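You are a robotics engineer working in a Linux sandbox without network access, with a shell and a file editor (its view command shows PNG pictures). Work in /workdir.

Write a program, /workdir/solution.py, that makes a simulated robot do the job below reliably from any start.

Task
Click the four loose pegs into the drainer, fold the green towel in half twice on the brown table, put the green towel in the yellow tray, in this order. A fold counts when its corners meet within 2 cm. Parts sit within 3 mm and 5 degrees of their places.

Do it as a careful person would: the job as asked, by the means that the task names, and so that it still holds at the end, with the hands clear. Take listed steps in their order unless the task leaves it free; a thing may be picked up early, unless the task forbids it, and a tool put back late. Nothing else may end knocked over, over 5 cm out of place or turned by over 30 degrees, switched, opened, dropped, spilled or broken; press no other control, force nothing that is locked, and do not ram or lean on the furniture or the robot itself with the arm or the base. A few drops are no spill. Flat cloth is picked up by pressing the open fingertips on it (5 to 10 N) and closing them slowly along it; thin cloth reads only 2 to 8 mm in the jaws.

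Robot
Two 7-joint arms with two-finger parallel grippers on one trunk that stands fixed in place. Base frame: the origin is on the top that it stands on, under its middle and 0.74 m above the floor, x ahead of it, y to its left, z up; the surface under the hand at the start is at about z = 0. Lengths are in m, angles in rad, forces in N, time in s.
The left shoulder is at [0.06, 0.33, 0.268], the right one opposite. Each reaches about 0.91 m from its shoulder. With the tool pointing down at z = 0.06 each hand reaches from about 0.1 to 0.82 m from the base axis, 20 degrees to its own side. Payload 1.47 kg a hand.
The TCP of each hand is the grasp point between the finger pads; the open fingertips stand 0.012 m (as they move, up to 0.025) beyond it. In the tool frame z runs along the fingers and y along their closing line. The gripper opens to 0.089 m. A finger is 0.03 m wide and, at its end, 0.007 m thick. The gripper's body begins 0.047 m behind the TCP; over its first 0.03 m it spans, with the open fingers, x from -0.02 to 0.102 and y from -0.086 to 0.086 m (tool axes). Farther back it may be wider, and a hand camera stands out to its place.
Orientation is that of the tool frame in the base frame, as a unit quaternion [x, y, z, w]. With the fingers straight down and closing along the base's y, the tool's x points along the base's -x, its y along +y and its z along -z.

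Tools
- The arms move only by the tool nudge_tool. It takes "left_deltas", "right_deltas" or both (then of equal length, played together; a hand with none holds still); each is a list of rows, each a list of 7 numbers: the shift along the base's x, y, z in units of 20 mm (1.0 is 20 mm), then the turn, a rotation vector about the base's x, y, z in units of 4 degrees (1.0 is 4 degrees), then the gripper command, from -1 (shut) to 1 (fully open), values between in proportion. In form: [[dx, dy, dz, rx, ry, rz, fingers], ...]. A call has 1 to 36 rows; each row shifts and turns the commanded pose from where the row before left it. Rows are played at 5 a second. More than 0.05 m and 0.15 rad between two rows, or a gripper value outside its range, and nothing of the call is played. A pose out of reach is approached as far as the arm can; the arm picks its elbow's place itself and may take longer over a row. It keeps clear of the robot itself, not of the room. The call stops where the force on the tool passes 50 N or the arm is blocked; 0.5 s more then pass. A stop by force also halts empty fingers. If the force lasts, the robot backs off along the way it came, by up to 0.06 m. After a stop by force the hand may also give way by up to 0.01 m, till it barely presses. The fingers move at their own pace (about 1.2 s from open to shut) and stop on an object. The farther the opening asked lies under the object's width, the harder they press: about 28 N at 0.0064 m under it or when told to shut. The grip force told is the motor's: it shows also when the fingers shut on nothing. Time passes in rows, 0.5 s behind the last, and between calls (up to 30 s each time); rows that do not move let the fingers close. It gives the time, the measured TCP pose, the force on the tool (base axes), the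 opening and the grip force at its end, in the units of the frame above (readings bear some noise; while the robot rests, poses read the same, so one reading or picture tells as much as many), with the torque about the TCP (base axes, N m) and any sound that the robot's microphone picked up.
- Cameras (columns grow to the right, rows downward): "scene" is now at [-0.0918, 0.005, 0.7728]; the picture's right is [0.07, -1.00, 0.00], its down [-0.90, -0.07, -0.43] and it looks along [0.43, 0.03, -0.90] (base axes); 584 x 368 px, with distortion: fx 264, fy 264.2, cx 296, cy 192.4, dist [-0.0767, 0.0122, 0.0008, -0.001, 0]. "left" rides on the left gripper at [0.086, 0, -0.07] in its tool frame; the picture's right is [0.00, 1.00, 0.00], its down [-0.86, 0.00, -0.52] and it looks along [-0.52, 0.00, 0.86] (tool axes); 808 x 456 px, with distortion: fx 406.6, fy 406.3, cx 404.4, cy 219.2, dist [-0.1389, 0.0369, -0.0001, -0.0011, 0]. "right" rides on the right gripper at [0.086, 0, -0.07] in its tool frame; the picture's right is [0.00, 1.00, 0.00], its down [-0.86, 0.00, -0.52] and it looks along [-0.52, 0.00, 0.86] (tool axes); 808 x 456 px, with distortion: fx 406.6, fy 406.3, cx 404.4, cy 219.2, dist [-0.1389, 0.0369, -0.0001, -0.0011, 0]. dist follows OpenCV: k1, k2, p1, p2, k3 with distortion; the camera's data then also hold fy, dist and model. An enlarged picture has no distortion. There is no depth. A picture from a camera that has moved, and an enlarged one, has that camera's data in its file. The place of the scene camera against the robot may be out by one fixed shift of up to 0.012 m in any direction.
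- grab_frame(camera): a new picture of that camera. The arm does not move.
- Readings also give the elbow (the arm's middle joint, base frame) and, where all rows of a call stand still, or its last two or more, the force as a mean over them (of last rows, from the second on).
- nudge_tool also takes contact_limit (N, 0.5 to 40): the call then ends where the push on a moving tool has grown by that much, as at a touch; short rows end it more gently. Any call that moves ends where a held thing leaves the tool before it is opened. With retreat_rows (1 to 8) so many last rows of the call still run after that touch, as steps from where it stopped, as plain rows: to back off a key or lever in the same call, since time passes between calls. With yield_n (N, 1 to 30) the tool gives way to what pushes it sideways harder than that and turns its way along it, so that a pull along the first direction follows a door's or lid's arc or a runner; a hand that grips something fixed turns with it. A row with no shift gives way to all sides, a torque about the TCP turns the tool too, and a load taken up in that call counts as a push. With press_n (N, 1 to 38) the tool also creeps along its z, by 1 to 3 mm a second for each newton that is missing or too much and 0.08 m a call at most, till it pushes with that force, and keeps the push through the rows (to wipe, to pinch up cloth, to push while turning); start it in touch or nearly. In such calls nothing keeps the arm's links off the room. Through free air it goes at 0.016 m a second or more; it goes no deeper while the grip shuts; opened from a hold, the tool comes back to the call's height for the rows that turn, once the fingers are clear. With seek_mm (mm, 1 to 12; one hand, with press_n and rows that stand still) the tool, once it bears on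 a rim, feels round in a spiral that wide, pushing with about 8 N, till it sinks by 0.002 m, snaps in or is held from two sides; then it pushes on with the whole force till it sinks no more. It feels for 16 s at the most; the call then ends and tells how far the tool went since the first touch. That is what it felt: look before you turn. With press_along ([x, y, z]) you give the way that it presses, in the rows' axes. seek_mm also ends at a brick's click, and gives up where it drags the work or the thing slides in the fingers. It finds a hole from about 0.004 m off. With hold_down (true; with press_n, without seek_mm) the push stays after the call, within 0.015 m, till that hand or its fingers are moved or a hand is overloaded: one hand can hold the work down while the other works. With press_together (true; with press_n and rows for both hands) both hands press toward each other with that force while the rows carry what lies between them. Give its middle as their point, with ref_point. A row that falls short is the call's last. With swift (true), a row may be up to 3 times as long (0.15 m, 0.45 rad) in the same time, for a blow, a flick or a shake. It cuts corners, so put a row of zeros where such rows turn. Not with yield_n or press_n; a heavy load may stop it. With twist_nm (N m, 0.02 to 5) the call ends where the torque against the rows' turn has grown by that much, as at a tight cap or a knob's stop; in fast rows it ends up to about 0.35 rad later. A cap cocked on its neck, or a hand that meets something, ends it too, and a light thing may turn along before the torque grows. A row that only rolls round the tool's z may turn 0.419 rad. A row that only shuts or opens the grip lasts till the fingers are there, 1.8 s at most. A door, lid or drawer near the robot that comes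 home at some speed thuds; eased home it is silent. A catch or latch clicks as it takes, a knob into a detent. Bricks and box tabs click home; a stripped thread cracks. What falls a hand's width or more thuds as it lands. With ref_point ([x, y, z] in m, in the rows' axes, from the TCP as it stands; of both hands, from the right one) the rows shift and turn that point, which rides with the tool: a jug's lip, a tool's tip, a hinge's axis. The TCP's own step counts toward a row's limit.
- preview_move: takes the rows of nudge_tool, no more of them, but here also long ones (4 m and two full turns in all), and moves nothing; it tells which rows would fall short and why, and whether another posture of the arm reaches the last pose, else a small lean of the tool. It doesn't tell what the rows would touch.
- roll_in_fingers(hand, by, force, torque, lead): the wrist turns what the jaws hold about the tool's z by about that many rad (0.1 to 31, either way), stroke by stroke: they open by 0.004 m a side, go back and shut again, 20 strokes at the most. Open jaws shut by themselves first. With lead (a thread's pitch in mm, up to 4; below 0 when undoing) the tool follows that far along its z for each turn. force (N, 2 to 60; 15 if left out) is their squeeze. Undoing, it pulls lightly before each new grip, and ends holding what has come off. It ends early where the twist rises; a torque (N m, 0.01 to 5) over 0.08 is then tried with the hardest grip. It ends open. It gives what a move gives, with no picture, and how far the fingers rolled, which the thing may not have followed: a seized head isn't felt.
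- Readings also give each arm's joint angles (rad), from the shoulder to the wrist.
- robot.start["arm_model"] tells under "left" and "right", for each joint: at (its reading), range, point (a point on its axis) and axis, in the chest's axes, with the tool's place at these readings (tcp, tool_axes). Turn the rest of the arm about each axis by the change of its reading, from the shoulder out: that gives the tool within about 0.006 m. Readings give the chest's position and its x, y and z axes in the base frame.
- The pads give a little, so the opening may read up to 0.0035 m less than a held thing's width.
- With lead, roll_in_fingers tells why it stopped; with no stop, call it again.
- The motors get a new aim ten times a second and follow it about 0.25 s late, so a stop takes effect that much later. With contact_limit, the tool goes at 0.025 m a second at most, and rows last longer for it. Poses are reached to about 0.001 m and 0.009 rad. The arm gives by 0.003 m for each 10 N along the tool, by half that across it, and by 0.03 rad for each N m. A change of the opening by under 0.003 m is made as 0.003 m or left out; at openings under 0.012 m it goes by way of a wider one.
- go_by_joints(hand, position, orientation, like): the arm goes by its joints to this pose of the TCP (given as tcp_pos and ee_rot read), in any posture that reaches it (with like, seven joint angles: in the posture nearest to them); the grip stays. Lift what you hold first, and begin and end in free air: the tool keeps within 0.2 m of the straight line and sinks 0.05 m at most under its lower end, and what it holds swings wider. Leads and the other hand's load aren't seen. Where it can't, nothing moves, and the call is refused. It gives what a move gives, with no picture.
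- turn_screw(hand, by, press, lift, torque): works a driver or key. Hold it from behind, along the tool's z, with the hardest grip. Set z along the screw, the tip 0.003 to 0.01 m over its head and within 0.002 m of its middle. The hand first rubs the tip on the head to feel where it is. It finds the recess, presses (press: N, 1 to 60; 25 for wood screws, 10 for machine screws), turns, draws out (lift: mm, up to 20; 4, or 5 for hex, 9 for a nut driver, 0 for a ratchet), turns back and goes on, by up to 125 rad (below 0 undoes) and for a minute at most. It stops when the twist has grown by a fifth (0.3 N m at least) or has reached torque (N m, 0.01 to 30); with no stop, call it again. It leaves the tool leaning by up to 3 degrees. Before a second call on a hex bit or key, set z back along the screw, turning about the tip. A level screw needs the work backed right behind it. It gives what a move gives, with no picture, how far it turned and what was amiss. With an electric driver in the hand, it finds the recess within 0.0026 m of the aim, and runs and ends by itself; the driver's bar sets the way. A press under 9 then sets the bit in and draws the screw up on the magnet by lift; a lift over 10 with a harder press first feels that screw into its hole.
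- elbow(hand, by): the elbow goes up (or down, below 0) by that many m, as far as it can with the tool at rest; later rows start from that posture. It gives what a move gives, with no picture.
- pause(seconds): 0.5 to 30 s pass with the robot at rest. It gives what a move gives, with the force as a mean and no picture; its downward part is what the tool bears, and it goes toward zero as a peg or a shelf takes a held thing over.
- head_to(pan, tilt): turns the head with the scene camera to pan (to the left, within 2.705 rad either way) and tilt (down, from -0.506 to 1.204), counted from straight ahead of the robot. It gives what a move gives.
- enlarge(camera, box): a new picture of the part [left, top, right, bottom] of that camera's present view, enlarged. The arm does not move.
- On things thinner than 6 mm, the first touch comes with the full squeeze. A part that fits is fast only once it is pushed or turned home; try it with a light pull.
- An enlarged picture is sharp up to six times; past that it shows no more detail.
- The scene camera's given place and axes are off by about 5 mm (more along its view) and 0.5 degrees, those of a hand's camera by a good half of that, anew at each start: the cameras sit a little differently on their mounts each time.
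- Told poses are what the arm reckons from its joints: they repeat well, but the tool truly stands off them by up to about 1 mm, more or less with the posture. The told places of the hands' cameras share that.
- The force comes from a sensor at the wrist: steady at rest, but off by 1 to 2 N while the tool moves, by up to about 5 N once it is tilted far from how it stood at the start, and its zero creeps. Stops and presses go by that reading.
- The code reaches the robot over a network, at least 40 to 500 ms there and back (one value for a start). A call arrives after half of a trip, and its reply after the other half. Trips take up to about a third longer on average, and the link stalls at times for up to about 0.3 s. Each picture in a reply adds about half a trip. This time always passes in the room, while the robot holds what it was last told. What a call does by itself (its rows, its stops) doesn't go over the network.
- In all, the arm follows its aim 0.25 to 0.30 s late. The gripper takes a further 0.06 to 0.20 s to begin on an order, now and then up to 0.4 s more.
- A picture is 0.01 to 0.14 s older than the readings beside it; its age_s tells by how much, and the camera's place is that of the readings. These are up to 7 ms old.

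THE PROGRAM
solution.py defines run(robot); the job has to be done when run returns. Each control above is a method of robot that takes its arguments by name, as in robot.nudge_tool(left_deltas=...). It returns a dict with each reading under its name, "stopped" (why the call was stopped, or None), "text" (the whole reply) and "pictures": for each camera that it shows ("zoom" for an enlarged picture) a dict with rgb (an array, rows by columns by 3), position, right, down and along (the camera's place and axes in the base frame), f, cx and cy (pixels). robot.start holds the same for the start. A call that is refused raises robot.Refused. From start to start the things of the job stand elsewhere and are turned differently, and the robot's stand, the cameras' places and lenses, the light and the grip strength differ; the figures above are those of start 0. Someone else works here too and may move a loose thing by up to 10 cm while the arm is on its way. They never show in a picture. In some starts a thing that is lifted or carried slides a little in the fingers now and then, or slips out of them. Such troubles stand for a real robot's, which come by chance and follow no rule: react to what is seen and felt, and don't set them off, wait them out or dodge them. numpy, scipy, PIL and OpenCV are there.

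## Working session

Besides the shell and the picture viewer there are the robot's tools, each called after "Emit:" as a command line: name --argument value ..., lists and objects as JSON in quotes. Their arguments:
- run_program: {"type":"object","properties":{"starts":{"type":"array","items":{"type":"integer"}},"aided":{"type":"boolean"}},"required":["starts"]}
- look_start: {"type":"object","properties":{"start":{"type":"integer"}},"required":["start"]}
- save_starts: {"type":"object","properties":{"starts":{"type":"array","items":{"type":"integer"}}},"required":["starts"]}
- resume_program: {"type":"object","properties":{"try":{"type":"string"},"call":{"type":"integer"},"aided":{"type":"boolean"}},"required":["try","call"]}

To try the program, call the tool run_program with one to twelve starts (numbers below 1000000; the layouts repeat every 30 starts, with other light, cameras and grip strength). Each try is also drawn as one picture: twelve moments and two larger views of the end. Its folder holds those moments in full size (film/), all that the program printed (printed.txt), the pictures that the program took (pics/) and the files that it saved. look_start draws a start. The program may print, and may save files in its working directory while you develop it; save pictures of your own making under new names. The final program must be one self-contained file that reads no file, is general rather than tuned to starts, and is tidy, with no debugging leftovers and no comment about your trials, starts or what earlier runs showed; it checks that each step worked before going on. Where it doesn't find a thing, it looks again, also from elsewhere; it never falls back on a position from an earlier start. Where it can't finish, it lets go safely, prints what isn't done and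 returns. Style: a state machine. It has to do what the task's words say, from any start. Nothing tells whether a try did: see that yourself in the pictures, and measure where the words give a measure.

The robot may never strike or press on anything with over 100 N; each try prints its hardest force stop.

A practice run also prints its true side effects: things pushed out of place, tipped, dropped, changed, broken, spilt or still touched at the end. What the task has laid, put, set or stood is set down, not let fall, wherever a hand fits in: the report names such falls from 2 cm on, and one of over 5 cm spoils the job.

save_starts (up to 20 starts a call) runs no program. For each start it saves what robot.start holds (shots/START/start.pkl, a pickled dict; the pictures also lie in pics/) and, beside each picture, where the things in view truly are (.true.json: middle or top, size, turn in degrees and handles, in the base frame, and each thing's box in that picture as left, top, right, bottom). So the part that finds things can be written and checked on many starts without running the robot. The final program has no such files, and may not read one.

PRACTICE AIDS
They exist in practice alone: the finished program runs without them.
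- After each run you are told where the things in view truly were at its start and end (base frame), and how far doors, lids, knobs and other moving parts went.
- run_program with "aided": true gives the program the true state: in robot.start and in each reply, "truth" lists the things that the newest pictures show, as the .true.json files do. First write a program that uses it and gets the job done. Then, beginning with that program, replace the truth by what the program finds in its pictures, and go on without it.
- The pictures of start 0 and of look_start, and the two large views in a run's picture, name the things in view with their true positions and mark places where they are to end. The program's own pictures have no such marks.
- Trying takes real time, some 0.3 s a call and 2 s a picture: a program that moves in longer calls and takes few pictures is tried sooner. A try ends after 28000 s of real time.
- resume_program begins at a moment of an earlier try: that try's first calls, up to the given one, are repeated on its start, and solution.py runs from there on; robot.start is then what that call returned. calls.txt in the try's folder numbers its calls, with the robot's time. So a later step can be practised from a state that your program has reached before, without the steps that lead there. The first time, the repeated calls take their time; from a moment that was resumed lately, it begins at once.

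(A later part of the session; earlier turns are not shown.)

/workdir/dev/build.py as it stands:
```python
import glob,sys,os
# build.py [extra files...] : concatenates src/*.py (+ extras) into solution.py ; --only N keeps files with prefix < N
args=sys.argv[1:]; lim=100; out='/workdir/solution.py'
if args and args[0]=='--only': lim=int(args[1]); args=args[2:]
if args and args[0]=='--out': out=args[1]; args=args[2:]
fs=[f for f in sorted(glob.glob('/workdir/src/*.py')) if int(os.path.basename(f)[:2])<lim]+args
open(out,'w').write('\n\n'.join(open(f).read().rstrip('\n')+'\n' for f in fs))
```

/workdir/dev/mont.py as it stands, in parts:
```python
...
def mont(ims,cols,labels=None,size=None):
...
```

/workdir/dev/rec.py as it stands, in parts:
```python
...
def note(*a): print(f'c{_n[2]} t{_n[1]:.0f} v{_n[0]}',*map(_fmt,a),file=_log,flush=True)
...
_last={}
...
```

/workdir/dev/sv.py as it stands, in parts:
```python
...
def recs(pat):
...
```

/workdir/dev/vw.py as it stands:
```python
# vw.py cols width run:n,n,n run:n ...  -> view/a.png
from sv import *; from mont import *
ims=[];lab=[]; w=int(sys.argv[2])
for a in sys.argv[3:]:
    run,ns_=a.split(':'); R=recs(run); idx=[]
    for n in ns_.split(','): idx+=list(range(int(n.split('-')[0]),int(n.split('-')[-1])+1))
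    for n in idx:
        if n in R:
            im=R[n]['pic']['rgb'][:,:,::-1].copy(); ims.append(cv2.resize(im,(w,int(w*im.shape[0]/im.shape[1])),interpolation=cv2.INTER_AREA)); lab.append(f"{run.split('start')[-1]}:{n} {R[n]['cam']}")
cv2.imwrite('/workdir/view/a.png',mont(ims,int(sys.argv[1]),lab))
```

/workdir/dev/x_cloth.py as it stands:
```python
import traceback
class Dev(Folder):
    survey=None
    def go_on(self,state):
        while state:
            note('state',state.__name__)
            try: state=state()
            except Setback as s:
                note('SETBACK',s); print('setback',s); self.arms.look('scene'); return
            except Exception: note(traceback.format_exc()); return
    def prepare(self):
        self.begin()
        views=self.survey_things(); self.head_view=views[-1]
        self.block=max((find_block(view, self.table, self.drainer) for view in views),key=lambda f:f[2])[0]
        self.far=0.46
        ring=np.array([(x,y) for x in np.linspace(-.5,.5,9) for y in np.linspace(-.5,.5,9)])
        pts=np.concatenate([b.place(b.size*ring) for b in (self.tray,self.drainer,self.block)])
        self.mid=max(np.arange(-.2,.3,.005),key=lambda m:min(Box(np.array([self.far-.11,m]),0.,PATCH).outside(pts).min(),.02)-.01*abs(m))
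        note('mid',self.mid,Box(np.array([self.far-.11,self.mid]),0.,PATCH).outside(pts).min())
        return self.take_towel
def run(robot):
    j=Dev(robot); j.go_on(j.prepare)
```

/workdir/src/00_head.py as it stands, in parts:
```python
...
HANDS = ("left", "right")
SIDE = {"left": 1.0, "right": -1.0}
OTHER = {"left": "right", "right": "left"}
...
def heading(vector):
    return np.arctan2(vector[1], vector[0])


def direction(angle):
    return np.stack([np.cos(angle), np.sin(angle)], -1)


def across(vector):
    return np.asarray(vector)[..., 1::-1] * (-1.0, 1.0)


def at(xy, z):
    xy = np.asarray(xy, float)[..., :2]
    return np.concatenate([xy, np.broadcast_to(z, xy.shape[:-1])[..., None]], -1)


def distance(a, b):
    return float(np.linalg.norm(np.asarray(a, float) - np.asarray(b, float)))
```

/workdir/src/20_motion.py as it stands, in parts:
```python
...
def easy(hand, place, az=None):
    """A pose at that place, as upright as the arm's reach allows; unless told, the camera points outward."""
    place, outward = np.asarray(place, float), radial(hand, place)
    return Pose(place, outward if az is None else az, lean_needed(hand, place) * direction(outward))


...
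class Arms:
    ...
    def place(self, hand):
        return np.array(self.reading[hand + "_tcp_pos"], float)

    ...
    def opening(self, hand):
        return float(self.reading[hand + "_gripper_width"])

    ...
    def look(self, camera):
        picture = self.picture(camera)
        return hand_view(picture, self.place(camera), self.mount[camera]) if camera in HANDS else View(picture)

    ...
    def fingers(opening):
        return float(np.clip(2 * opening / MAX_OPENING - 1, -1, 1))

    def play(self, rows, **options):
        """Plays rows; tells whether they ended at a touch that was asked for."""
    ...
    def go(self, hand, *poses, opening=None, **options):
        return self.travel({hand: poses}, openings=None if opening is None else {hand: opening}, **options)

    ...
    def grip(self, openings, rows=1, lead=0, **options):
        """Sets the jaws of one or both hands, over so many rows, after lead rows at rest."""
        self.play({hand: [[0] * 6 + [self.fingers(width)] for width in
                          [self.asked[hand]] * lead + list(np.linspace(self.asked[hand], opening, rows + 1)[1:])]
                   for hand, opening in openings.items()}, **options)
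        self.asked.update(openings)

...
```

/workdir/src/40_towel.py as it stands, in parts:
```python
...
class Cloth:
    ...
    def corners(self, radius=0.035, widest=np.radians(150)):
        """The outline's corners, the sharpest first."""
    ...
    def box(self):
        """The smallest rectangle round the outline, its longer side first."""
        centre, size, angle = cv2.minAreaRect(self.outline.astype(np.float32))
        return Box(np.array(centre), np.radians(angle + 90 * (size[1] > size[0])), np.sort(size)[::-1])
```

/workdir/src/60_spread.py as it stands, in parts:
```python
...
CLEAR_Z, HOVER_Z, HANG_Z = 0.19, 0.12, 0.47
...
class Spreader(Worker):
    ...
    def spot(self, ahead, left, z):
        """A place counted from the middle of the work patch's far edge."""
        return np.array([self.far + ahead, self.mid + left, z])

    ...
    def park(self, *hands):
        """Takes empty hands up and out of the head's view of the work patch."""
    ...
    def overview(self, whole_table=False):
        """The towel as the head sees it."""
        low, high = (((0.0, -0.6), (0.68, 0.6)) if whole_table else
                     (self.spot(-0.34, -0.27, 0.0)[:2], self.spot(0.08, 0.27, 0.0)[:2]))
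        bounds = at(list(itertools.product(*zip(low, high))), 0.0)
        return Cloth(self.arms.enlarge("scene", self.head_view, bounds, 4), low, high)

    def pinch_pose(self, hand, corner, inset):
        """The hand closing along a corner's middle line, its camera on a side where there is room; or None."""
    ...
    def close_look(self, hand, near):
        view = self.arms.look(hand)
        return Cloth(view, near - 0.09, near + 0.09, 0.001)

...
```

Emit:
run_program --starts '[5,13,22]' --aided true

```text
start 5: the program ran to its end; ended at 66 s after 29 calls; force stops 0; side effects: tea towel is still touched; picture: runs/021_start5/film.png
truly, at the start (base frame, m): drainer peg middle [0.024, 0.204, 0.061], turned -99.0 degrees; drainer peg middle [0.073, 0.196, 0.061], turned -99.0 degrees; drainer peg middle [0.015, 0.155, 0.061], turned -99.0 degrees; drainer peg middle [0.065, 0.147, 0.061], turned -99.0 degrees; green towel middle [0.206, 0.015, 0.023], its own corners [[0.101, 0.026, 0.001], [0.182, -0.026, 0.001], [0.337, 0.004, 0.001], [0.233, -0.034, 0.02]], 20% lying open; brown table top [0.285, 0.02, 0.0], turned 90.0 degrees; yellow tray top [0.292, -0.316, 0.004], turned 80.0 degrees; glassware drainer middle [0.225, 0.305, 0.064], turned -90.0 degrees
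truly, at the end (base frame, m): drainer peg middle [0.024, 0.204, 0.061], turned -99.0 degrees; drainer peg middle [0.073, 0.196, 0.061], turned -99.0 degrees; drainer peg middle [0.015, 0.155, 0.061], turned -99.0 degrees; drainer peg middle [0.065, 0.147, 0.061], turned -99.0 degrees; green towel middle [0.416, 0.105, 0.04], its own corners [[0.443, -0.069, 0.001], [0.358, 0.042, 0.001], [0.396, 0.259, 0.161], [0.467, 0.158, 0.004]], 29% lying open; brown table top [0.285, 0.02, 0.0], turned 90.0 degrees; yellow tray top [0.292, -0.316, 0.004], turned 80.0 degrees; glassware drainer middle [0.225, 0.305, 0.064], turned -90.0 degrees; yellow tray middle [0.292, -0.316, 0.011], turned -100.0 degrees; peg block middle [0.044, 0.175, 0.01], turned -99.0 degrees
setback the fingers missed the towel's tail

start 13: the program ran to its end; ended at 58 s after 30 calls; force stops 0; side effects: tea towel is still touched; picture: runs/021_start13/film.png
truly, at the start (base frame, m): drainer peg middle [0.007, 0.182, 0.061], turned -99.0 degrees; drainer peg middle [0.057, 0.174, 0.061], turned -99.0 degrees; drainer peg middle [-0.001, 0.132, 0.061], turned -99.0 degrees; drainer peg middle [0.048, 0.124, 0.061], turned -99.0 degrees; green towel middle [0.22, -0.077, 0.025], its own corners [[0.113, -0.133, 0.001], [0.209, -0.131, 0.001], [0.339, -0.073, 0.001], [0.244, -0.117, 0.02]], 19% lying open; brown table top [0.285, -0.08, 0.0], turned 90.0 degrees; yellow tray top [0.273, -0.448, 0.004], turned 80.0 degrees; glassware drainer middle [0.225, 0.205, 0.064], turned -90.0 degrees; yellow tray middle [0.273, -0.448, 0.011], turned -100.0 degrees
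truly, at the end (base frame, m): drainer peg middle [0.007, 0.182, 0.061], turned -99.0 degrees; drainer peg middle [0.057, 0.174, 0.061], turned -99.0 degrees; drainer peg middle [-0.001, 0.132, 0.061], turned -99.0 degrees; drainer peg middle [0.048, 0.124, 0.061], turned -99.0 degrees; green towel middle [0.396, -0.175, 0.04], its own corners [[0.335, -0.025, 0.007], [0.406, -0.058, 0.002], [0.362, -0.191, 0.01], [0.412, -0.212, 0.154]], 31% lying open; brown table top [0.285, -0.08, 0.0], turned 90.0 degrees; yellow tray top [0.273, -0.448, 0.004], turned 80.0 degrees; glassware drainer middle [0.225, 0.205, 0.064], turned -90.0 degrees; yellow tray middle [0.273, -0.448, 0.011], turned -100.0 degrees; peg block middle [0.028, 0.153, 0.01], turned -99.0 degrees
setback stopped in row 3 (left hand): the held thing left the tool; the commanded pose is now the measured one

start 22: the program ran to its end; ended at 32 s after 18 calls; force stops 0; side effects: tea towel is still touched; picture: runs/021_start22/film.png
truly, at the start (base frame, m): drainer peg middle [0.021, 0.176, 0.061], turned -109.0 degrees; drainer peg middle [0.068, 0.16, 0.061], turned -109.0 degrees; drainer peg middle [0.004, 0.129, 0.061], turned -109.0 degrees; drainer peg middle [0.051, 0.113, 0.061], turned -109.0 degrees; green towel middle [0.251, -0.082, 0.021], its own corners [[0.157, -0.08, 0.001], [0.245, -0.133, 0.001], [0.377, -0.077, 0.001], [0.288, -0.132, 0.003]], 20% lying open; brown table top [0.285, -0.08, 0.0], turned 90.0 degrees; yellow tray top [0.291, -0.394, 0.004], turned 115.0 degrees; glassware drainer middle [0.225, 0.205, 0.064], turned -90.0 degrees
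truly, at the end (base frame, m): drainer peg middle [0.021, 0.176, 0.061], turned -109.0 degrees; drainer peg middle [0.068, 0.16, 0.061], turned -109.0 degrees; drainer peg middle [0.004, 0.129, 0.061], turned -109.0 degrees; drainer peg middle [0.051, 0.113, 0.061], turned -109.0 degrees; green towel middle [0.26, -0.083, 0.017], its own corners [[0.158, -0.08, 0.001], [0.245, -0.133, 0.001], [0.384, -0.068, 0.001], [0.306, -0.144, 0.001]], 21% lying open; brown table top [0.285, -0.08, 0.0], turned 90.0 degrees; yellow tray top [0.291, -0.394, 0.004], turned 115.0 degrees; glassware drainer middle [0.225, 0.205, 0.064], turned -90.0 degrees; yellow tray middle [0.291, -0.394, 0.011], turned -65.0 degrees; peg block middle [0.036, 0.145, 0.01], turned -109.0 degrees
setback the fingers missed the towel
```

```bash
cd /workdir; for s in 5 13 22; do echo == $s; cut -c1-260 runs/021_start$s/log.txt; done; cd dev; python vw.py 4 440 021_start5:7-12 021_start13:7-10 021_start22:7-8
```

```text
== 5
c0 t0 v0 state prepare
c10 t13 v5 mid 0.025 0.0182
c10 t13 v5 state take_towel
c14 t23 v7 pinch left coarse ([0.354,0.0135] -2.705 1.788) fine (([0.336,-0.0105] 2.602 1.343))
c17 t39 v7 pinched left touch 0.0282 [0.3196,-0.0005,0.0278] w 0.0024
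c19 t43 v7 state take_tail
c23 t52 v8   TRUTH [[0.437,-0.082,0.001],[0.359,0.041,0.005],[0.396,0.259,0.161],[0.481,0.166,0.006]] open 0.29 top 0.177 tcp ([0.4005,0.2255,0.1907] [0.3599,-0.3055,0.2604])
c25 t56 v9 pinch right coarse ([0.4485,-0.08] 1.249 1.71) fine (([0.4365,-0.081] 1.352 1.59))
c28 t65 v9 pinched right touch 0.0264 [0.441,-0.0671,0.0258] w 0
c28 t65 v9 SETBACK the fingers missed the towel's tail
== 13
c0 t0 v0 state prepare
c10 t12 v5 mid -0.08 0.0239
c10 t12 v5 state take_towel
c14 t22 v7 pinch right coarse ([0.339,-0.078] 2.663 2.046) fine (([0.336,-0.089] 2.486 1.832))
c17 t30 v7 pinched right touch 0.0296 [0.3219,-0.075,0.0293] w 0.0033
c19 t35 v7 state take_tail
c23 t42 v8   TRUTH [[0.33,-0.031,0.006],[0.406,-0.06,0.004],[0.366,-0.188,0.006],[0.405,-0.239,0.131]] open 0.33 top 0.17 tcp ([0.3602,0.2497,0.2603] [0.4003,-0.2809,0.19])
c25 t45 v9 pinch left coarse ([0.333,-0.026] -1.256 1.223) fine (([0.33,-0.032] -1.36 1.221))
c28 t57 v9 pinched left touch 0.0261 [0.334,-0.045,0.026] w 0.0004
c29 t58 v9 stopped stopped in row 3 (left hand): the held thing left the tool; the commanded pose is now the measured one
c29 t58 v9 SETBACK stopped in row 3 (left hand): the held thing left the tool; the commanded pose is now the measured one
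== 22
c0 t0 v0 state prepare
c10 t12 v5 mid -0.05 -0.007763
c10 t12 v5 state take_towel
c14 t21 v7 pinch right coarse ([0.3855,-0.066] -2.852 1.659) fine (([0.3755,-0.078] -2.958 1.701))
c17 t32 v7 pinched right touch 0.0293 [0.3556,-0.0817,0.0286] w 0
c17 t32 v7 SETBACK the fingers missed the towel
```

View /workdir/view/a.png

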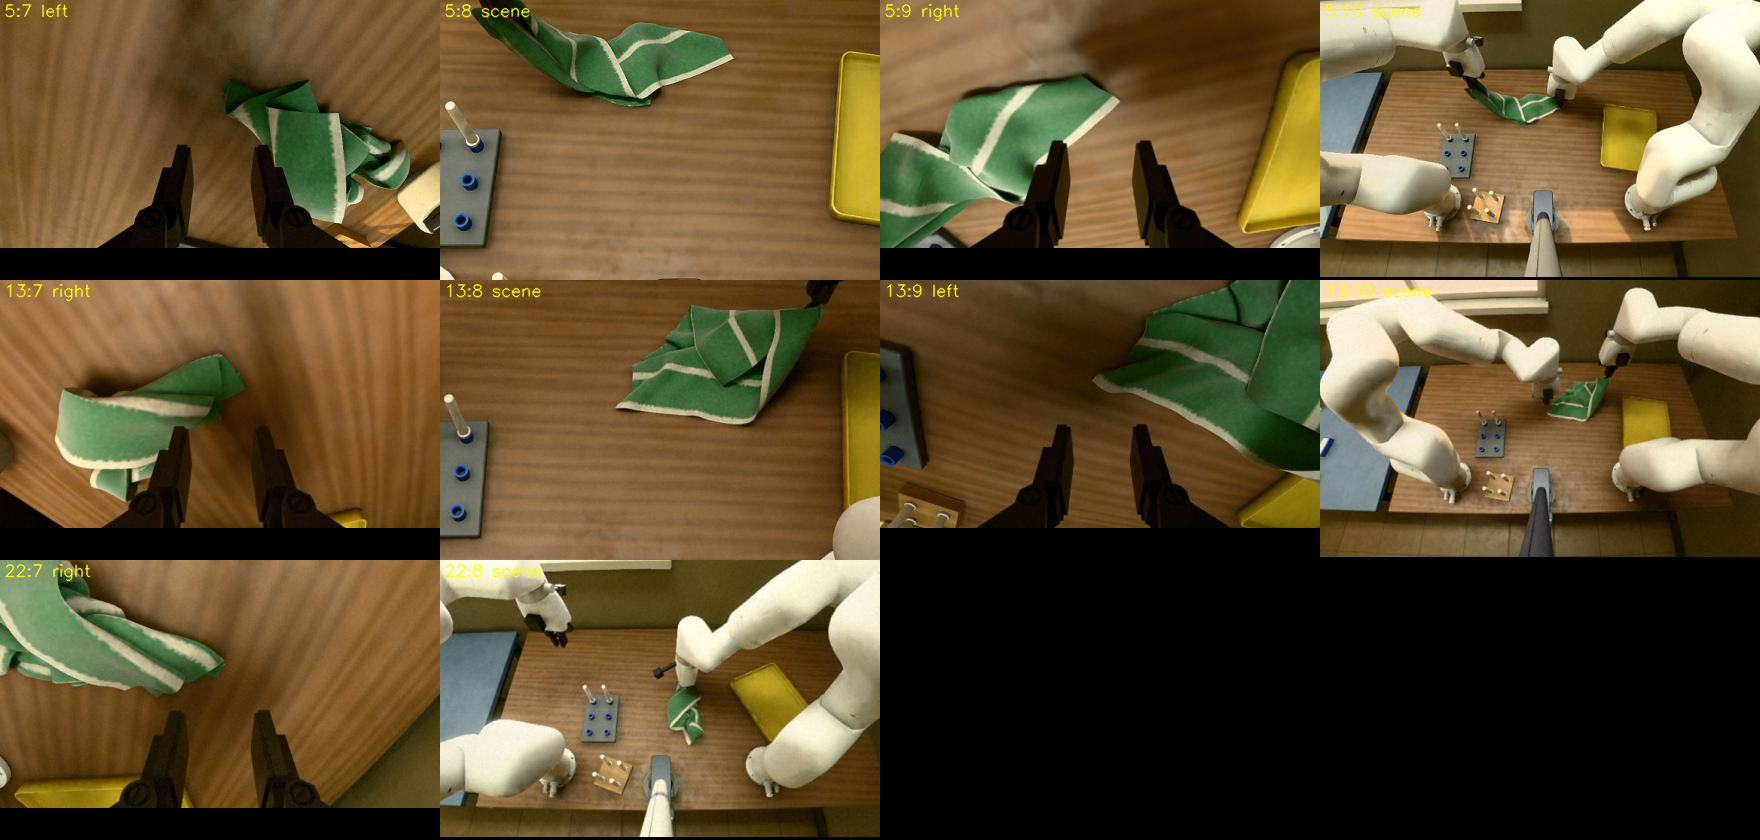

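```bash
cd /workdir && grep -n "def pinch" -A16 dev/lib0.py | cut -c1-200; cat runs/011_start0/solution.py | cut -c1-200; cat runs/011_start0/printed.txt | cut -c1-160 | grep -i "w=\|pinch\|trial" | head -20; sed -n 14,20p runs/021_start22/calls.txt;  sed -n 24,30p runs/021_start5/calls.txt
```

```text
49:    def pinch(s,h,p,rot,w=0.035,pic=False):
50-        s.move(h,[p[0],p[1],0.09],rot,g=gw(w))
51-        if pic: s.pic(h)
52-        s.move(h,[p[0],p[1],0.032],rot)
53-        s.move(h,[p[0],p[1],0.015],rot,contact_limit=4,n=6)
54-        s.grip(h,-1,n=4,press_n=7)
55-    def spin(s,h,deg):
56-        n=int(np.ceil(abs(deg)/20)); return s.call('spin',**{h+'_deltas':[[0,0,0,0,0,deg/n/4,s.g[h]]]*n})
57-    def path2(s,pls,prs,**kw):
58-        out={}
59-        for h,ps in(('left',pls),('right',prs)):
60-            if ps is None: continue
61-            p=s.pose(h)[0]; rows=[]
62-            for q in ps: rows.append([float(v) for v in (np.array(q)-p)/0.02]+[0,0,0,s.g[h]]); p=np.array(q)
63-            out[h+'_deltas']=rows
64-        return s.call('path',**out,**kw)
65:    def pinch2(s,h,p,rot,w=0.035,press=7,n=4,pic=False):
66-        s.move(h,[p[0],p[1],0.05],rot,g=gw(w))
67-        s.move(h,[p[0],p[1],0.033],rot,n=1)
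68-        s.move(h,[p[0],p[1],0.015],rot,contact_limit=4,n=6)
69-        if pic: s.pic(h)
70-        s.grip(h,-1,n=n,press_n=press)
import sys; sys.path.insert(0,'/workdir/dev')
from lib0 import *
import io,contextlib
def run(robot):
    b=Bot(robot); h='left'
    b.move('right',[0.3,-0.35,0.35])
    def trial(name,p,yaw,w,press,n):
        with contextlib.redirect_stdout(io.StringIO()):
            b.move(h,[p[0],p[1],0.07],down(yaw),g=gw(w))
            b.move(h,[p[0],p[1],0.033],down(yaw),n=1)
            b.move(h,[p[0],p[1],0.005],down(yaw),contact_limit=4,n=6)
            z=b.pose(h)[0][2]; t=b.r['t']
            b.grip(h,-1,n=n,press_n=press)
            t=b.r['t']-t; w1=b.r[h+'_gripper_width']; z1=b.pose(h)[0][2]
            b.move(h,[p[0],p[1],0.05],down(yaw),n=1)
            w2=b.r[h+'_gripper_width']; gf=b.r[h+'_grasp_force']
            b.pic(h)
            b.grip(h,gw(w))
            b.move(h,[p[0],p[1],0.07],down(yaw),n=1)
        print('TRIAL',name,p,yaw,'open',w,'press',press,'rows',n,'-> z',z,z1,'dt',round(t,1),'w',w1,w2,gf)
    trial('mid slow',[0.39,0.06],0,0.035,7,14)
    trial('mid hard',[0.39,-0.02],90,0.035,12,6)
    trial('mid wide',[0.30,0.07],90,0.06,7,8)
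    trial('edge',[0.40,0.113],0,0.035,7,4)
    trial('edge2',[0.26,0.125],0,0.035,7,4)
    trial('edge far',[0.437,0.03],90,0.035,7,4)
t=125.6 real=1.6 move stop=None | right p=[0.2998, -0.35, 0.3503] F=[0.4, -0.3, 0.1] w=0.0299 gf=0.0 
TRIAL mid slow [0.39, 0.06] 0 open 0.035 press 7 rows 14 -> z 0.026 0.0288 dt 6.5 w 0.0022 0.0022 27.4
TRIAL mid hard [0.39, -0.02] 90 open 0.035 press 12 rows 6 -> z 0.0266 0.0263 dt 3.5 w 0.0022 0.0022 27.6
TRIAL mid wide [0.3, 0.07] 90 open 0.06 press 7 rows 8 -> z 0.0226 0.0259 dt 4.9 w 0.0025 0.0025 27.5
TRIAL edge [0.4, 0.113] 0 open 0.035 press 7 rows 4 -> z 0.027 0.0269 dt 2.9 w 0.0025 0.0025 27.6
TRIAL edge2 [0.26, 0.125] 0 open 0.035 press 7 rows 4 -> z 0.0264 0.029 dt 2.7 w 0.0047 0.0025 11.4
TRIAL edge far [0.437, 0.03] 90 open 0.035 press 7 rows 4 -> z 0.028 0.0272 dt 2.8 w 0.0007 0.0007 26.8
14 21.1 s grab_frame
15 22.4 s nudge_tool
16 23.8 s nudge_tool
17 32.2 s nudge_tool
18 32.4 s grab_frame
24 55.8 s nudge_tool
25 56.1 s grab_frame
26 57.7 s nudge_tool
27 59.5 s nudge_tool
28 65.0 s nudge_tool
29 65.3 s grab_frame
```

```bash
cd /workdir && cat > dev/x_pinch.py <<'EOF'
VAR=dict(A=(.035,.012,0,.007),B=(.035,.012,2.5,.007),C=(.05,.02,0,.007),D=(.05,.02,2,.007),E=(.045,.035,0,.007),F=(.06,.042,0,.008),G=(.05,.02,2,1),H=(.04,.018,2.5,.007),I=(.06,.028,2,.008),J=(.035,.03,0,.007))
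class Study(Dev):
    def nip(self,hand,corner,o,i,t,step,F=8,low=.07):
        arms=self.arms; pose=self.pinch_pose(hand,corner,i)
        if pose is None: return None
        pose=pose._replace(lean=np.radians(t)*direction(corner.inward))
        arms.go(hand,pose._replace(p=at(pose.p,low)),pose._replace(p=at(pose.p,.036)),step=.03,opening=o)
        arms.go(hand,pose._replace(p=at(pose.p,.012)),contact_limit=4,slack=.02); z=arms.place(hand)[2]
        ws=[o]+list(np.arange(o-step,.0125,-step))+[0.]
        arms.play({hand:[[0]*6+[arms.fingers(w)] for w in ws]},press_n=F,press_along=[0,0,-1]); arms.asked[hand]=0.
        return pose,z,arms.opening(hand)
    def fine(self,hand,corner):
        arms=self.arms; pose=self.pinch_pose(hand,corner,.012)
        arms.go(hand,easy(hand,at(arms.place(hand),max(arms.place(hand)[2],.12)),arms.pose(hand).az),pose._replace(p=at(pose.p,.12)))
        cl=self.close_look(hand,corner.tip)
        near=[c for c in cl.corners(.03) if distance(c.tip,corner.tip)<.05]
        return min(near,key=lambda c:distance(c.tip,corner.tip)+.02*c.angle) if near else corner
    def take_towel(self):
        self.park(*HANDS); cloth=self.overview(True); arms=self.arms
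        c=max(cloth.corners(),key=lambda c:c.tip[0]); c=c._replace(inward=heading(cloth.box().centre-c.tip))
        hand='left' if c.tip[1]>0 else 'right'
        for i in (.03,.04,.05,.06):
            arms.go(hand,easy(hand,at(c.tip,.19)))
            r=self.nip(hand,c,.06,i,0,.008,low=.12); note('heap',i,r and r[1:])
            if r and r[2]>.0015: break
        arms.go(hand,easy(hand,at(arms.place(hand),.36),arms.pose(hand).az),step=.03)
        holder=hand; hand=OTHER[holder]; side=SIDE[holder]
        arms.go(holder, easy(holder, self.spot(-0.06, -0.10 * side, HANG_Z)), step=0.03)
        arms.go(holder, easy(holder, self.spot(-0.06, 0.07 * side, 0.27)), easy(holder, self.spot(-0.06, 0.2 * side, 0.17)), step=0.025)
        cloth=self.overview(); c=min(cloth.corners(), key=lambda c: side * c.tip[1])
        names=list(VAR); k0=int(abs(arms.robot.start['left_tcp_pos'][0])*1e4)%len(names); names=names[k0:]+names[:k0]
        def rel(pose,inward):
            own=_last['own']; k=np.argmin(np.linalg.norm(own[:,:2]-pose[:2],axis=1)); d=own[k]-pose
            return np.round(1000*np.array([-d[:2]@direction(inward),d[:2]@across(direction(inward)),d[2]]))
        c=self.fine(hand,c)
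        for n in names:
            r=self.nip(hand,c,*VAR[n])
            if r is None: note('unreachable'); return
            pose,z,w=r; lost=''
            try: arms.go(hand,pose._replace(p=at(pose.p,.07)),step=.02)
            except Setback: lost='LOST'
            w2=arms.opening(hand); arms.look(hand); held=rel(arms.place(hand),c.inward)
            back=pose.p[:2]+(.0 if w2<.0003 else VAR[n][1]-.02)*direction(c.inward)
            arms.go(hand,pose._replace(p=at(back,.031)),step=.02); p=arms.place(hand)
            arms.grip({hand:.05}); c0=c; c=self.fine(hand,c)
            note('TRIAL',n,'ang',c0.angle,'touch',z,'w',w,w2,lost,'held',held,'released',rel(p,c0.inward),'ang',c.angle)
def run(robot):
    j=Study(robot); j.go_on(j.prepare)
EOF
python dev/build.py dev/rec.py dev/x_cloth.py dev/x_pinch.py && python dev/mock.py 5 | tail -8
```

```text
    w2=arms.opening(hand); arms.look(hand); held=rel(arms.place(hand),c.inward)
                                                 ~~~^^^^^^^^^^^^^^^^^^^^^^^^^^^
  File "/workdir/solution.py", line 1190, in rel
    own=_last['own']; k=np.argmin(np.linalg.norm(own[:,:2]-pose[:2],axis=1)); d=own[k]-pose
        ~~~~~^^^^^^^
KeyError: 'own'
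```

Emit:
run_program --starts '[5,13,20,22,26]' --aided true

```text
start 5: the program ran to its end; ended at 246 s after 123 calls; force stops 0; side effects: tea towel is still touched; picture: runs/022_start5/film.png
truly, at the start (base frame, m): drainer peg middle [0.024, 0.204, 0.061], turned -99.0 degrees; drainer peg middle [0.073, 0.196, 0.061], turned -99.0 degrees; drainer peg middle [0.015, 0.155, 0.061], turned -99.0 degrees; drainer peg middle [0.065, 0.147, 0.061], turned -99.0 degrees; green towel middle [0.206, 0.015, 0.023], its own corners [[0.101, 0.026, 0.001], [0.182, -0.026, 0.001], [0.337, 0.004, 0.001], [0.233, -0.034, 0.02]], 20% lying open; brown table top [0.285, 0.02, 0.0], turned 90.0 degrees; yellow tray top [0.292, -0.316, 0.004], turned 80.0 degrees; glassware drainer middle [0.225, 0.305, 0.064], turned -90.0 degrees
truly, at the end (base frame, m): drainer peg middle [0.024, 0.204, 0.061], turned -99.0 degrees; drainer peg middle [0.073, 0.196, 0.061], turned -99.0 degrees; drainer peg middle [0.015, 0.155, 0.061], turned -99.0 degrees; drainer peg middle [0.065, 0.147, 0.061], turned -99.0 degrees; green towel middle [0.429, 0.084, 0.03], its own corners [[0.465, -0.088, 0.001], [0.438, -0.008, 0.001], [0.426, 0.233, 0.149], [0.47, 0.089, 0.029]], 30% lying open; brown table top [0.285, 0.02, 0.0], turned 90.0 degrees; yellow tray top [0.292, -0.316, 0.004], turned 80.0 degrees; glassware drainer middle [0.225, 0.305, 0.064], turned -90.0 degrees; yellow tray middle [0.292, -0.316, 0.011], turned -100.0 degrees; peg block middle [0.044, 0.175, 0.01], turned -99.0 degrees

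start 13: the program ran to its end; ended at 191 s after 123 calls; force stops 0; side effects: tea towel is still touched; picture: runs/022_start13/film.png
truly, at the start (base frame, m): drainer peg middle [0.007, 0.182, 0.061], turned -99.0 degrees; drainer peg middle [0.057, 0.174, 0.061], turned -99.0 degrees; drainer peg middle [-0.001, 0.132, 0.061], turned -99.0 degrees; drainer peg middle [0.048, 0.124, 0.061], turned -99.0 degrees; green towel middle [0.22, -0.077, 0.025], its own corners [[0.113, -0.133, 0.001], [0.209, -0.131, 0.001], [0.339, -0.073, 0.001], [0.244, -0.117, 0.02]], 19% lying open; brown table top [0.285, -0.08, 0.0], turned 90.0 degrees; yellow tray top [0.273, -0.448, 0.004], turned 80.0 degrees; glassware drainer middle [0.225, 0.205, 0.064], turned -90.0 degrees; yellow tray middle [0.273, -0.448, 0.011], turned -100.0 degrees
truly, at the end (base frame, m): drainer peg middle [0.007, 0.182, 0.061], turned -99.0 degrees; drainer peg middle [0.057, 0.174, 0.061], turned -99.0 degrees; drainer peg middle [-0.001, 0.132, 0.061], turned -99.0 degrees; drainer peg middle [0.048, 0.124, 0.061], turned -99.0 degrees; green towel middle [0.424, -0.188, 0.049], its own corners [[0.374, -0.01, 0.001], [0.484, -0.081, 0.002], [0.406, -0.28, 0.142], [0.345, -0.288, 0.113]], 33% lying open; brown table top [0.285, -0.08, 0.0], turned 90.0 degrees; yellow tray top [0.273, -0.448, 0.004], turned 80.0 degrees; yellow tray middle [0.273, -0.448, 0.011], turned -100.0 degrees; glassware drainer middle [0.225, 0.205, 0.064], turned -90.0 degrees

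start 20: the program ran to its end; ended at 222 s after 121 calls; force stops 0; side effects: tea towel is still touched; picture: runs/022_start20/film.png
truly, at the start (base frame, m): drainer peg middle [0.034, 0.163, 0.061], turned -79.0 degrees; drainer peg middle [0.083, 0.172, 0.061], turned -79.0 degrees; drainer peg middle [0.043, 0.113, 0.061], turned -79.0 degrees; drainer peg middle [0.092, 0.123, 0.061], turned -79.0 degrees; green towel middle [0.223, 0.011, 0.02], its own corners [[0.119, -0.006, 0.001], [0.211, -0.045, 0.001], [0.344, -0.012, 0.001], [0.256, -0.032, 0.036]], 20% lying open; brown table top [0.285, -0.08, 0.0], turned 90.0 degrees; yellow tray top [0.301, -0.403, 0.004], turned 105.0 degrees; glassware drainer middle [0.225, 0.205, 0.064], turned -90.0 degrees; yellow tray middle [0.301, -0.403, 0.011], turned -75.0 degrees; peg block middle [0.063, 0.143, 0.01], turned -79.0 degrees
truly, at the end (base frame, m): drainer peg middle [0.034, 0.163, 0.061], turned -79.0 degrees; drainer peg middle [0.083, 0.172, 0.061], turned -79.0 degrees; drainer peg middle [0.043, 0.113, 0.061], turned -79.0 degrees; drainer peg middle [0.092, 0.123, 0.061], turned -79.0 degrees; green towel middle [0.39, 0.023, 0.034], its own corners [[0.432, -0.167, 0.001], [0.327, -0.03, 0.004], [0.439, 0.139, 0.136], [0.431, 0.014, 0.028]], 31% lying open; brown table top [0.285, -0.08, 0.0], turned 90.0 degrees; yellow tray top [0.301, -0.403, 0.004], turned 105.0 degrees; glassware drainer middle [0.225, 0.205, 0.064], turned -90.0 degrees; yellow tray middle [0.301, -0.403, 0.011], turned -75.0 degrees; peg block middle [0.063, 0.143, 0.01], turned -79.0 degrees

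start 22: the program ran to its end; ended at 182 s after 122 calls; force stops 0; side effects: tea towel is still touched; picture: runs/022_start22/film.png
truly, at the start (base frame, m): drainer peg middle [0.021, 0.176, 0.061], turned -109.0 degrees; drainer peg middle [0.068, 0.16, 0.061], turned -109.0 degrees; drainer peg middle [0.004, 0.129, 0.061], turned -109.0 degrees; drainer peg middle [0.051, 0.113, 0.061], turned -109.0 degrees; green towel middle [0.251, -0.082, 0.021], its own corners [[0.157, -0.08, 0.001], [0.245, -0.133, 0.001], [0.377, -0.077, 0.001], [0.288, -0.132, 0.003]], 20% lying open; brown table top [0.285, -0.08, 0.0], turned 90.0 degrees; yellow tray top [0.291, -0.394, 0.004], turned 115.0 degrees; glassware drainer middle [0.225, 0.205, 0.064], turned -90.0 degrees
truly, at the end (base frame, m): drainer peg middle [0.021, 0.176, 0.061], turned -109.0 degrees; drainer peg middle [0.068, 0.16, 0.061], turned -109.0 degrees; drainer peg middle [0.004, 0.129, 0.061], turned -109.0 degrees; drainer peg middle [0.051, 0.113, 0.061], turned -109.0 degrees; green towel middle [0.383, -0.149, 0.043], its own corners [[0.315, -0.061, 0.001], [0.445, -0.033, 0.001], [0.368, -0.282, 0.136], [0.347, -0.208, 0.105]], 30% lying open; brown table top [0.285, -0.08, 0.0], turned 90.0 degrees; yellow tray top [0.291, -0.394, 0.004], turned 115.0 degrees; yellow tray middle [0.291, -0.394, 0.011], turned -65.0 degrees; glassware drainer middle [0.225, 0.205, 0.064], turned -90.0 degrees

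start 26: the program ran to its end; ended at 218 s after 114 calls; force stops 0; side effects: tea towel is still touched; picture: runs/022_start26/film.png
truly, at the start (base frame, m): drainer peg middle [0.015, 0.191, 0.061], turned -101.0 degrees; drainer peg middle [0.065, 0.181, 0.061], turned -101.0 degrees; drainer peg middle [0.006, 0.141, 0.061], turned -101.0 degrees; drainer peg middle [0.055, 0.132, 0.061], turned -101.0 degrees; green towel middle [0.171, -0.011, 0.019], its own corners [[0.068, -0.027, 0.001], [0.154, -0.065, 0.001], [0.292, -0.036, 0.001], [0.202, -0.048, 0.033]], 20% lying open; brown table top [0.285, -0.08, 0.0], turned 90.0 degrees; yellow tray top [0.28, -0.387, 0.004], turned 67.0 degrees; glassware drainer middle [0.225, 0.205, 0.064], turned -90.0 degrees; yellow tray middle [0.28, -0.387, 0.011], turned -113.0 degrees
truly, at the end (base frame, m): drainer peg middle [0.015, 0.191, 0.061], turned -101.0 degrees; drainer peg middle [0.065, 0.181, 0.061], turned -101.0 degrees; drainer peg middle [0.006, 0.141, 0.061], turned -101.0 degrees; drainer peg middle [0.055, 0.132, 0.061], turned -101.0 degrees; green towel middle [0.381, -0.001, 0.031], its own corners [[0.374, -0.217, 0.001], [0.424, -0.079, 0.001], [0.419, 0.156, 0.118], [0.461, 0.122, 0.001]], 34% lying open; brown table top [0.285, -0.08, 0.0], turned 90.0 degrees; yellow tray top [0.28, -0.387, 0.004], turned 67.0 degrees; yellow tray middle [0.28, -0.387, 0.011], turned -113.0 degrees; glassware drainer middle [0.225, 0.205, 0.064], turned -90.0 degrees; peg block middle [0.035, 0.161, 0.01], turned -101.0 degrees
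```

```bash
cd /workdir; for d in runs/022_*; do echo == $d; grep -v "state\|mid\|stopped" $d/log.txt | cut -d' ' -f4- | cut -c1-150; done
```

```text
== runs/022_start13
heap 0.03 (0.0268 0.0059)
TRIAL F ang 2.462 touch 0.0228 w 0.0048 0.0048  held [17.,34.,-70.] released [31.,37.,-29.] ang 2.462
TRIAL G ang 2.462 touch 0.0238 w 0.0024 0.002  held [-3.,24.,-69.] released [-15.,23.,-31.] ang 1.773
TRIAL H ang 1.773 touch 0.0257 w 0.0035 0.0033  held [-1.,-8.,-53.] released [-12.,-16.,-31.] ang 2.048
TRIAL I ang 2.048 touch 0.023 w 0.0048 0.0048  held [1.,-12.,-4.] released [27.,-18.,-21.] ang 2.486
TRIAL J ang 2.486 touch 0.0267 w 0.0035 0.0035  held [6.,10.,-33.] released [13.,9.,-30.] ang 2.425
TRIAL A ang 2.425 touch 0.0267 w 0.0035 0.0035  held [-1.,-2.,-28.] released [-9.,5.,-30.] ang 2.292
TRIAL B ang 2.292 touch 0.0261 w 0.004 0.0029  held [-2.,5.,-40.] released [-11.,7.,-31.] ang 2.109
TRIAL C ang 2.109 touch 0.0251 w 0.0073 0.0035  held [3.,2.,-46.] released [-14.,15.,-31.] ang 2.255
TRIAL D ang 2.255 touch 0.0246 w 0.004 0.0035  held [-0.,8.,-41.] released [-16.,19.,-30.] ang 2.218
TRIAL E ang 2.218 touch 0.0261 w 0.0048 0.0024  held [-4.,12.,-60.] released [7.,13.,-29.] ang 1.819
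== runs/022_start20
heap 0.03 (0.026 0.0095)
TRIAL C ang 1.446 touch 0.0252 w 0.0036 0.0025  held [1.,-0.,-17.] released [28.,-3.,-30.] ang 1.701
TRIAL D ang 1.701 touch 0.0246 w 0.0028 0.0025  held [1.,-7.,-7.] released [29.,-9.,-28.] ang 1.581
TRIAL E ang 1.581 touch 0.0264 w 0.0011 0.0011  held [28.,23.,-57.] released [50.,5.,-30.] ang 1.476
TRIAL F ang 1.476 touch 0.0233 w 0.0039 0.0028  held [9.,6.,-39.] released [51.,-8.,-30.] ang 1.769
TRIAL G ang 1.769 touch 0.0246 w 0.0028 0.0028  held [0.,-3.,-25.] released [24.,-1.,-30.] ang 1.692
TRIAL H ang 1.692 touch 0.0261 w 0.0025 0.0025  held [-0.,-7.,-27.] released [22.,-10.,-30.] ang 1.695
TRIAL I ang 1.695 touch 0.0232 w 0.0132 0.0123  held [4.,6.,-24.] released [20.,12.,-28.] ang 1.952
TRIAL J ang 1.952 touch 0.0273 w 0.0011 0 LOST held [21.,4.,-64.] released [50.,-12.,-27.] ang 1.666
TRIAL A ang 1.666 touch 0.0265 w 0.0025 0.002  held [0.,-10.,-24.] released [-15.,-5.,-30.] ang 2.166
TRIAL B ang 2.166 touch 0.0269 w 0.0025 0.0025  held [12.,-2.,-28.] released [20.,-10.,-30.] ang 1.671
== runs/022_start22
heap 0.03 (0.0259 0.0032)
TRIAL I ang 1.867 touch 0.0251 w 0.0032 0.0027  held [8.,12.,-39.] released [31.,-4.,-29.] ang 1.788
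TRIAL J ang 1.788 touch 0.0295 w 0.0027 0.0023  held [12.,5.,-47.] released [28.,-5.,-25.] ang 1.956
TRIAL A ang 1.956 touch 0.0294 w 0.0071 0.0023  held [-0.,7.,-19.] released [0.,2.,-18.] ang 2.44
TRIAL B ang 2.44 touch 0.0279 w 0.0032 0.0023  held [-1.,24.,-12.] released [3.,16.,-17.] ang 2.048
TRIAL C ang 2.048 touch 0.0272 w 0.004 0.0036  held [1.,19.,-17.] released [14.,20.,-16.] ang 2.615
TRIAL D ang 2.615 touch 0.0241 w 0.0092 0.0036  held [0.,9.,-9.] released [11.,16.,-20.] ang 2.615
TRIAL E ang 2.615 touch 0.0267 w 0.0071 0.0044  held [0.,11.,-38.] released [11.,13.,-32.] ang 2.395
TRIAL F ang 2.395 touch 0.025 w 0.0036 0.0036  held [3.,-41.,-23.] released [7.,-36.,-17.] ang 2.395
TRIAL G ang 2.395 touch 0.0241 w 0.0021 0.0021  held [17.,-23.,-51.] released [6.,-31.,-30.] ang 2.358
TRIAL H ang 2.358 touch 0.0252 w 0.0023 0.0023  held [11.,-30.,-22.] released [12.,-37.,-29.] ang 2.606
== runs/022_start26
heap 0.03 (0.0265 0.0019)
TRIAL J ang 1.775 touch 0.0271 w 0 0  held [33.,1.,-69.] released [30.,4.,-29.] ang 1.91
TRIAL A ang 1.91 touch 0.0268 w 0.0024 0.0024  held [1.,-3.,-26.] released [15.,-1.,-30.] ang 1.921
TRIAL B ang 1.921 touch 0.026 w 0.0024 0.0024  held [-1.,-3.,-25.] released [8.,-4.,-13.] ang 1.891
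TRIAL C ang 1.891 touch 0.0256 w 0.0041 0.0019  held [-0.,-11.,4.] released [25.,-12.,-20.] ang 1.758
TRIAL D ang 1.758 touch 0.0243 w 0.0024 0.0024  held [0.,-10.,-1.] released [22.,-8.,-20.] ang 1.775
TRIAL E ang 1.775 touch 0.0259 w 0.0027 0.0024  held [13.,5.,-37.] released [37.,4.,-30.] ang 1.991
TRIAL F ang 1.991 touch 0.0232 w 0.0108 0.0041  held [11.,5.,-39.] released [46.,11.,-32.] ang 2.081
TRIAL G ang 2.081 touch 0.0252 w 0.0032 0.0032  held [15.,2.,-31.] released [36.,-6.,-30.] ang 1.948
TRIAL H ang 1.948 touch 0.0264 w 0.0024 0.0024  held [14.,5.,-31.] released [22.,-0.,-30.] ang 1.93
TRIAL I ang 1.93 touch 0.023 w 0.0032 0.0032  held [0.,1.,-25.] released [33.,3.,-30.] ang 1.869
== runs/022_start5
heap 0.03 (0.0234 0.0031)
TRIAL I ang 1.54 touch 0.0223 w 0.0044 0.0024  held [-0.,-3.,-15.] released [35.,-0.,-30.] ang 1.86
TRIAL J ang 1.86 touch 0.0271 w 0 0  held [47.,-11.,-69.] released [42.,-11.,-30.] ang 1.657
TRIAL A ang 1.657 touch 0.0262 w 0 0  held [15.,0.,-69.] released [15.,-0.,-30.] ang 1.945
TRIAL B ang 1.945 touch 0.0255 w 0.0024 0.0024  held [-1.,-3.,-25.] released [12.,-3.,-29.] ang 1.61
TRIAL C ang 1.61 touch 0.0252 w 0.0082 0.0071  held [3.,8.,-23.] released [11.,-1.,-30.] ang 2.059
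TRIAL D ang 2.059 touch 0.0243 w 0.0031 0.0031  held [1.,-7.,-10.] released [21.,-6.,-28.] ang 1.66
TRIAL E ang 1.66 touch 0.0259 w 0.0044 0.0024  held [11.,1.,-50.] released [40.,-5.,-29.] ang 1.557
TRIAL F ang 1.557 touch 0.0235 w 0.0041 0.0037  held [5.,-10.,-30.] released [20.,-5.,-31.] ang 2.24
TRIAL G ang 2.24 touch 0.0238 w 0.0088 0.0071  held [2.,21.,-27.] released [9.,16.,-31.] ang 1.548
TRIAL H ang 1.548 touch 0.0265 w 0.0031 0.0027  held [9.,36.,-25.] released [-10.,39.,-30.] ang 1.546
```

```bash
cd /workdir/dev && cat > crop.py <<'EOF'
# crop.py cols scale u0,v0,u1,v1 run:n-m ... -> view/a.png
from sv import *; from mont import *
ims=[];lab=[]; sc=float(sys.argv[2]); u0,v0,u1,v1=map(int,sys.argv[3].split(','))
for a in sys.argv[4:]:
    run,ns_=a.split(':'); R=recs(run); idx=[]
    for n in ns_.split(','): idx+=list(range(int(n.split('-')[0]),int(n.split('-')[-1])+1))
    for n in idx:
        if n in R: ims.append(cv2.resize((255*(R[n]['pic']['rgb'][v0:v1,u0:u1,::-1]/255)**.7).astype(np.uint8),None,fx=sc,fy=sc,interpolation=cv2.INTER_AREA)); lab.append(f"{run.split('start')[-1]}:{n}")
cv2.imwrite('/workdir/view/a.png',mont(ims,int(sys.argv[1]),lab))
EOF
python crop.py 7 0.8 250,90,560,370 022_start20:8-21 022_start26:8-21
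```

```text
(no output)
```

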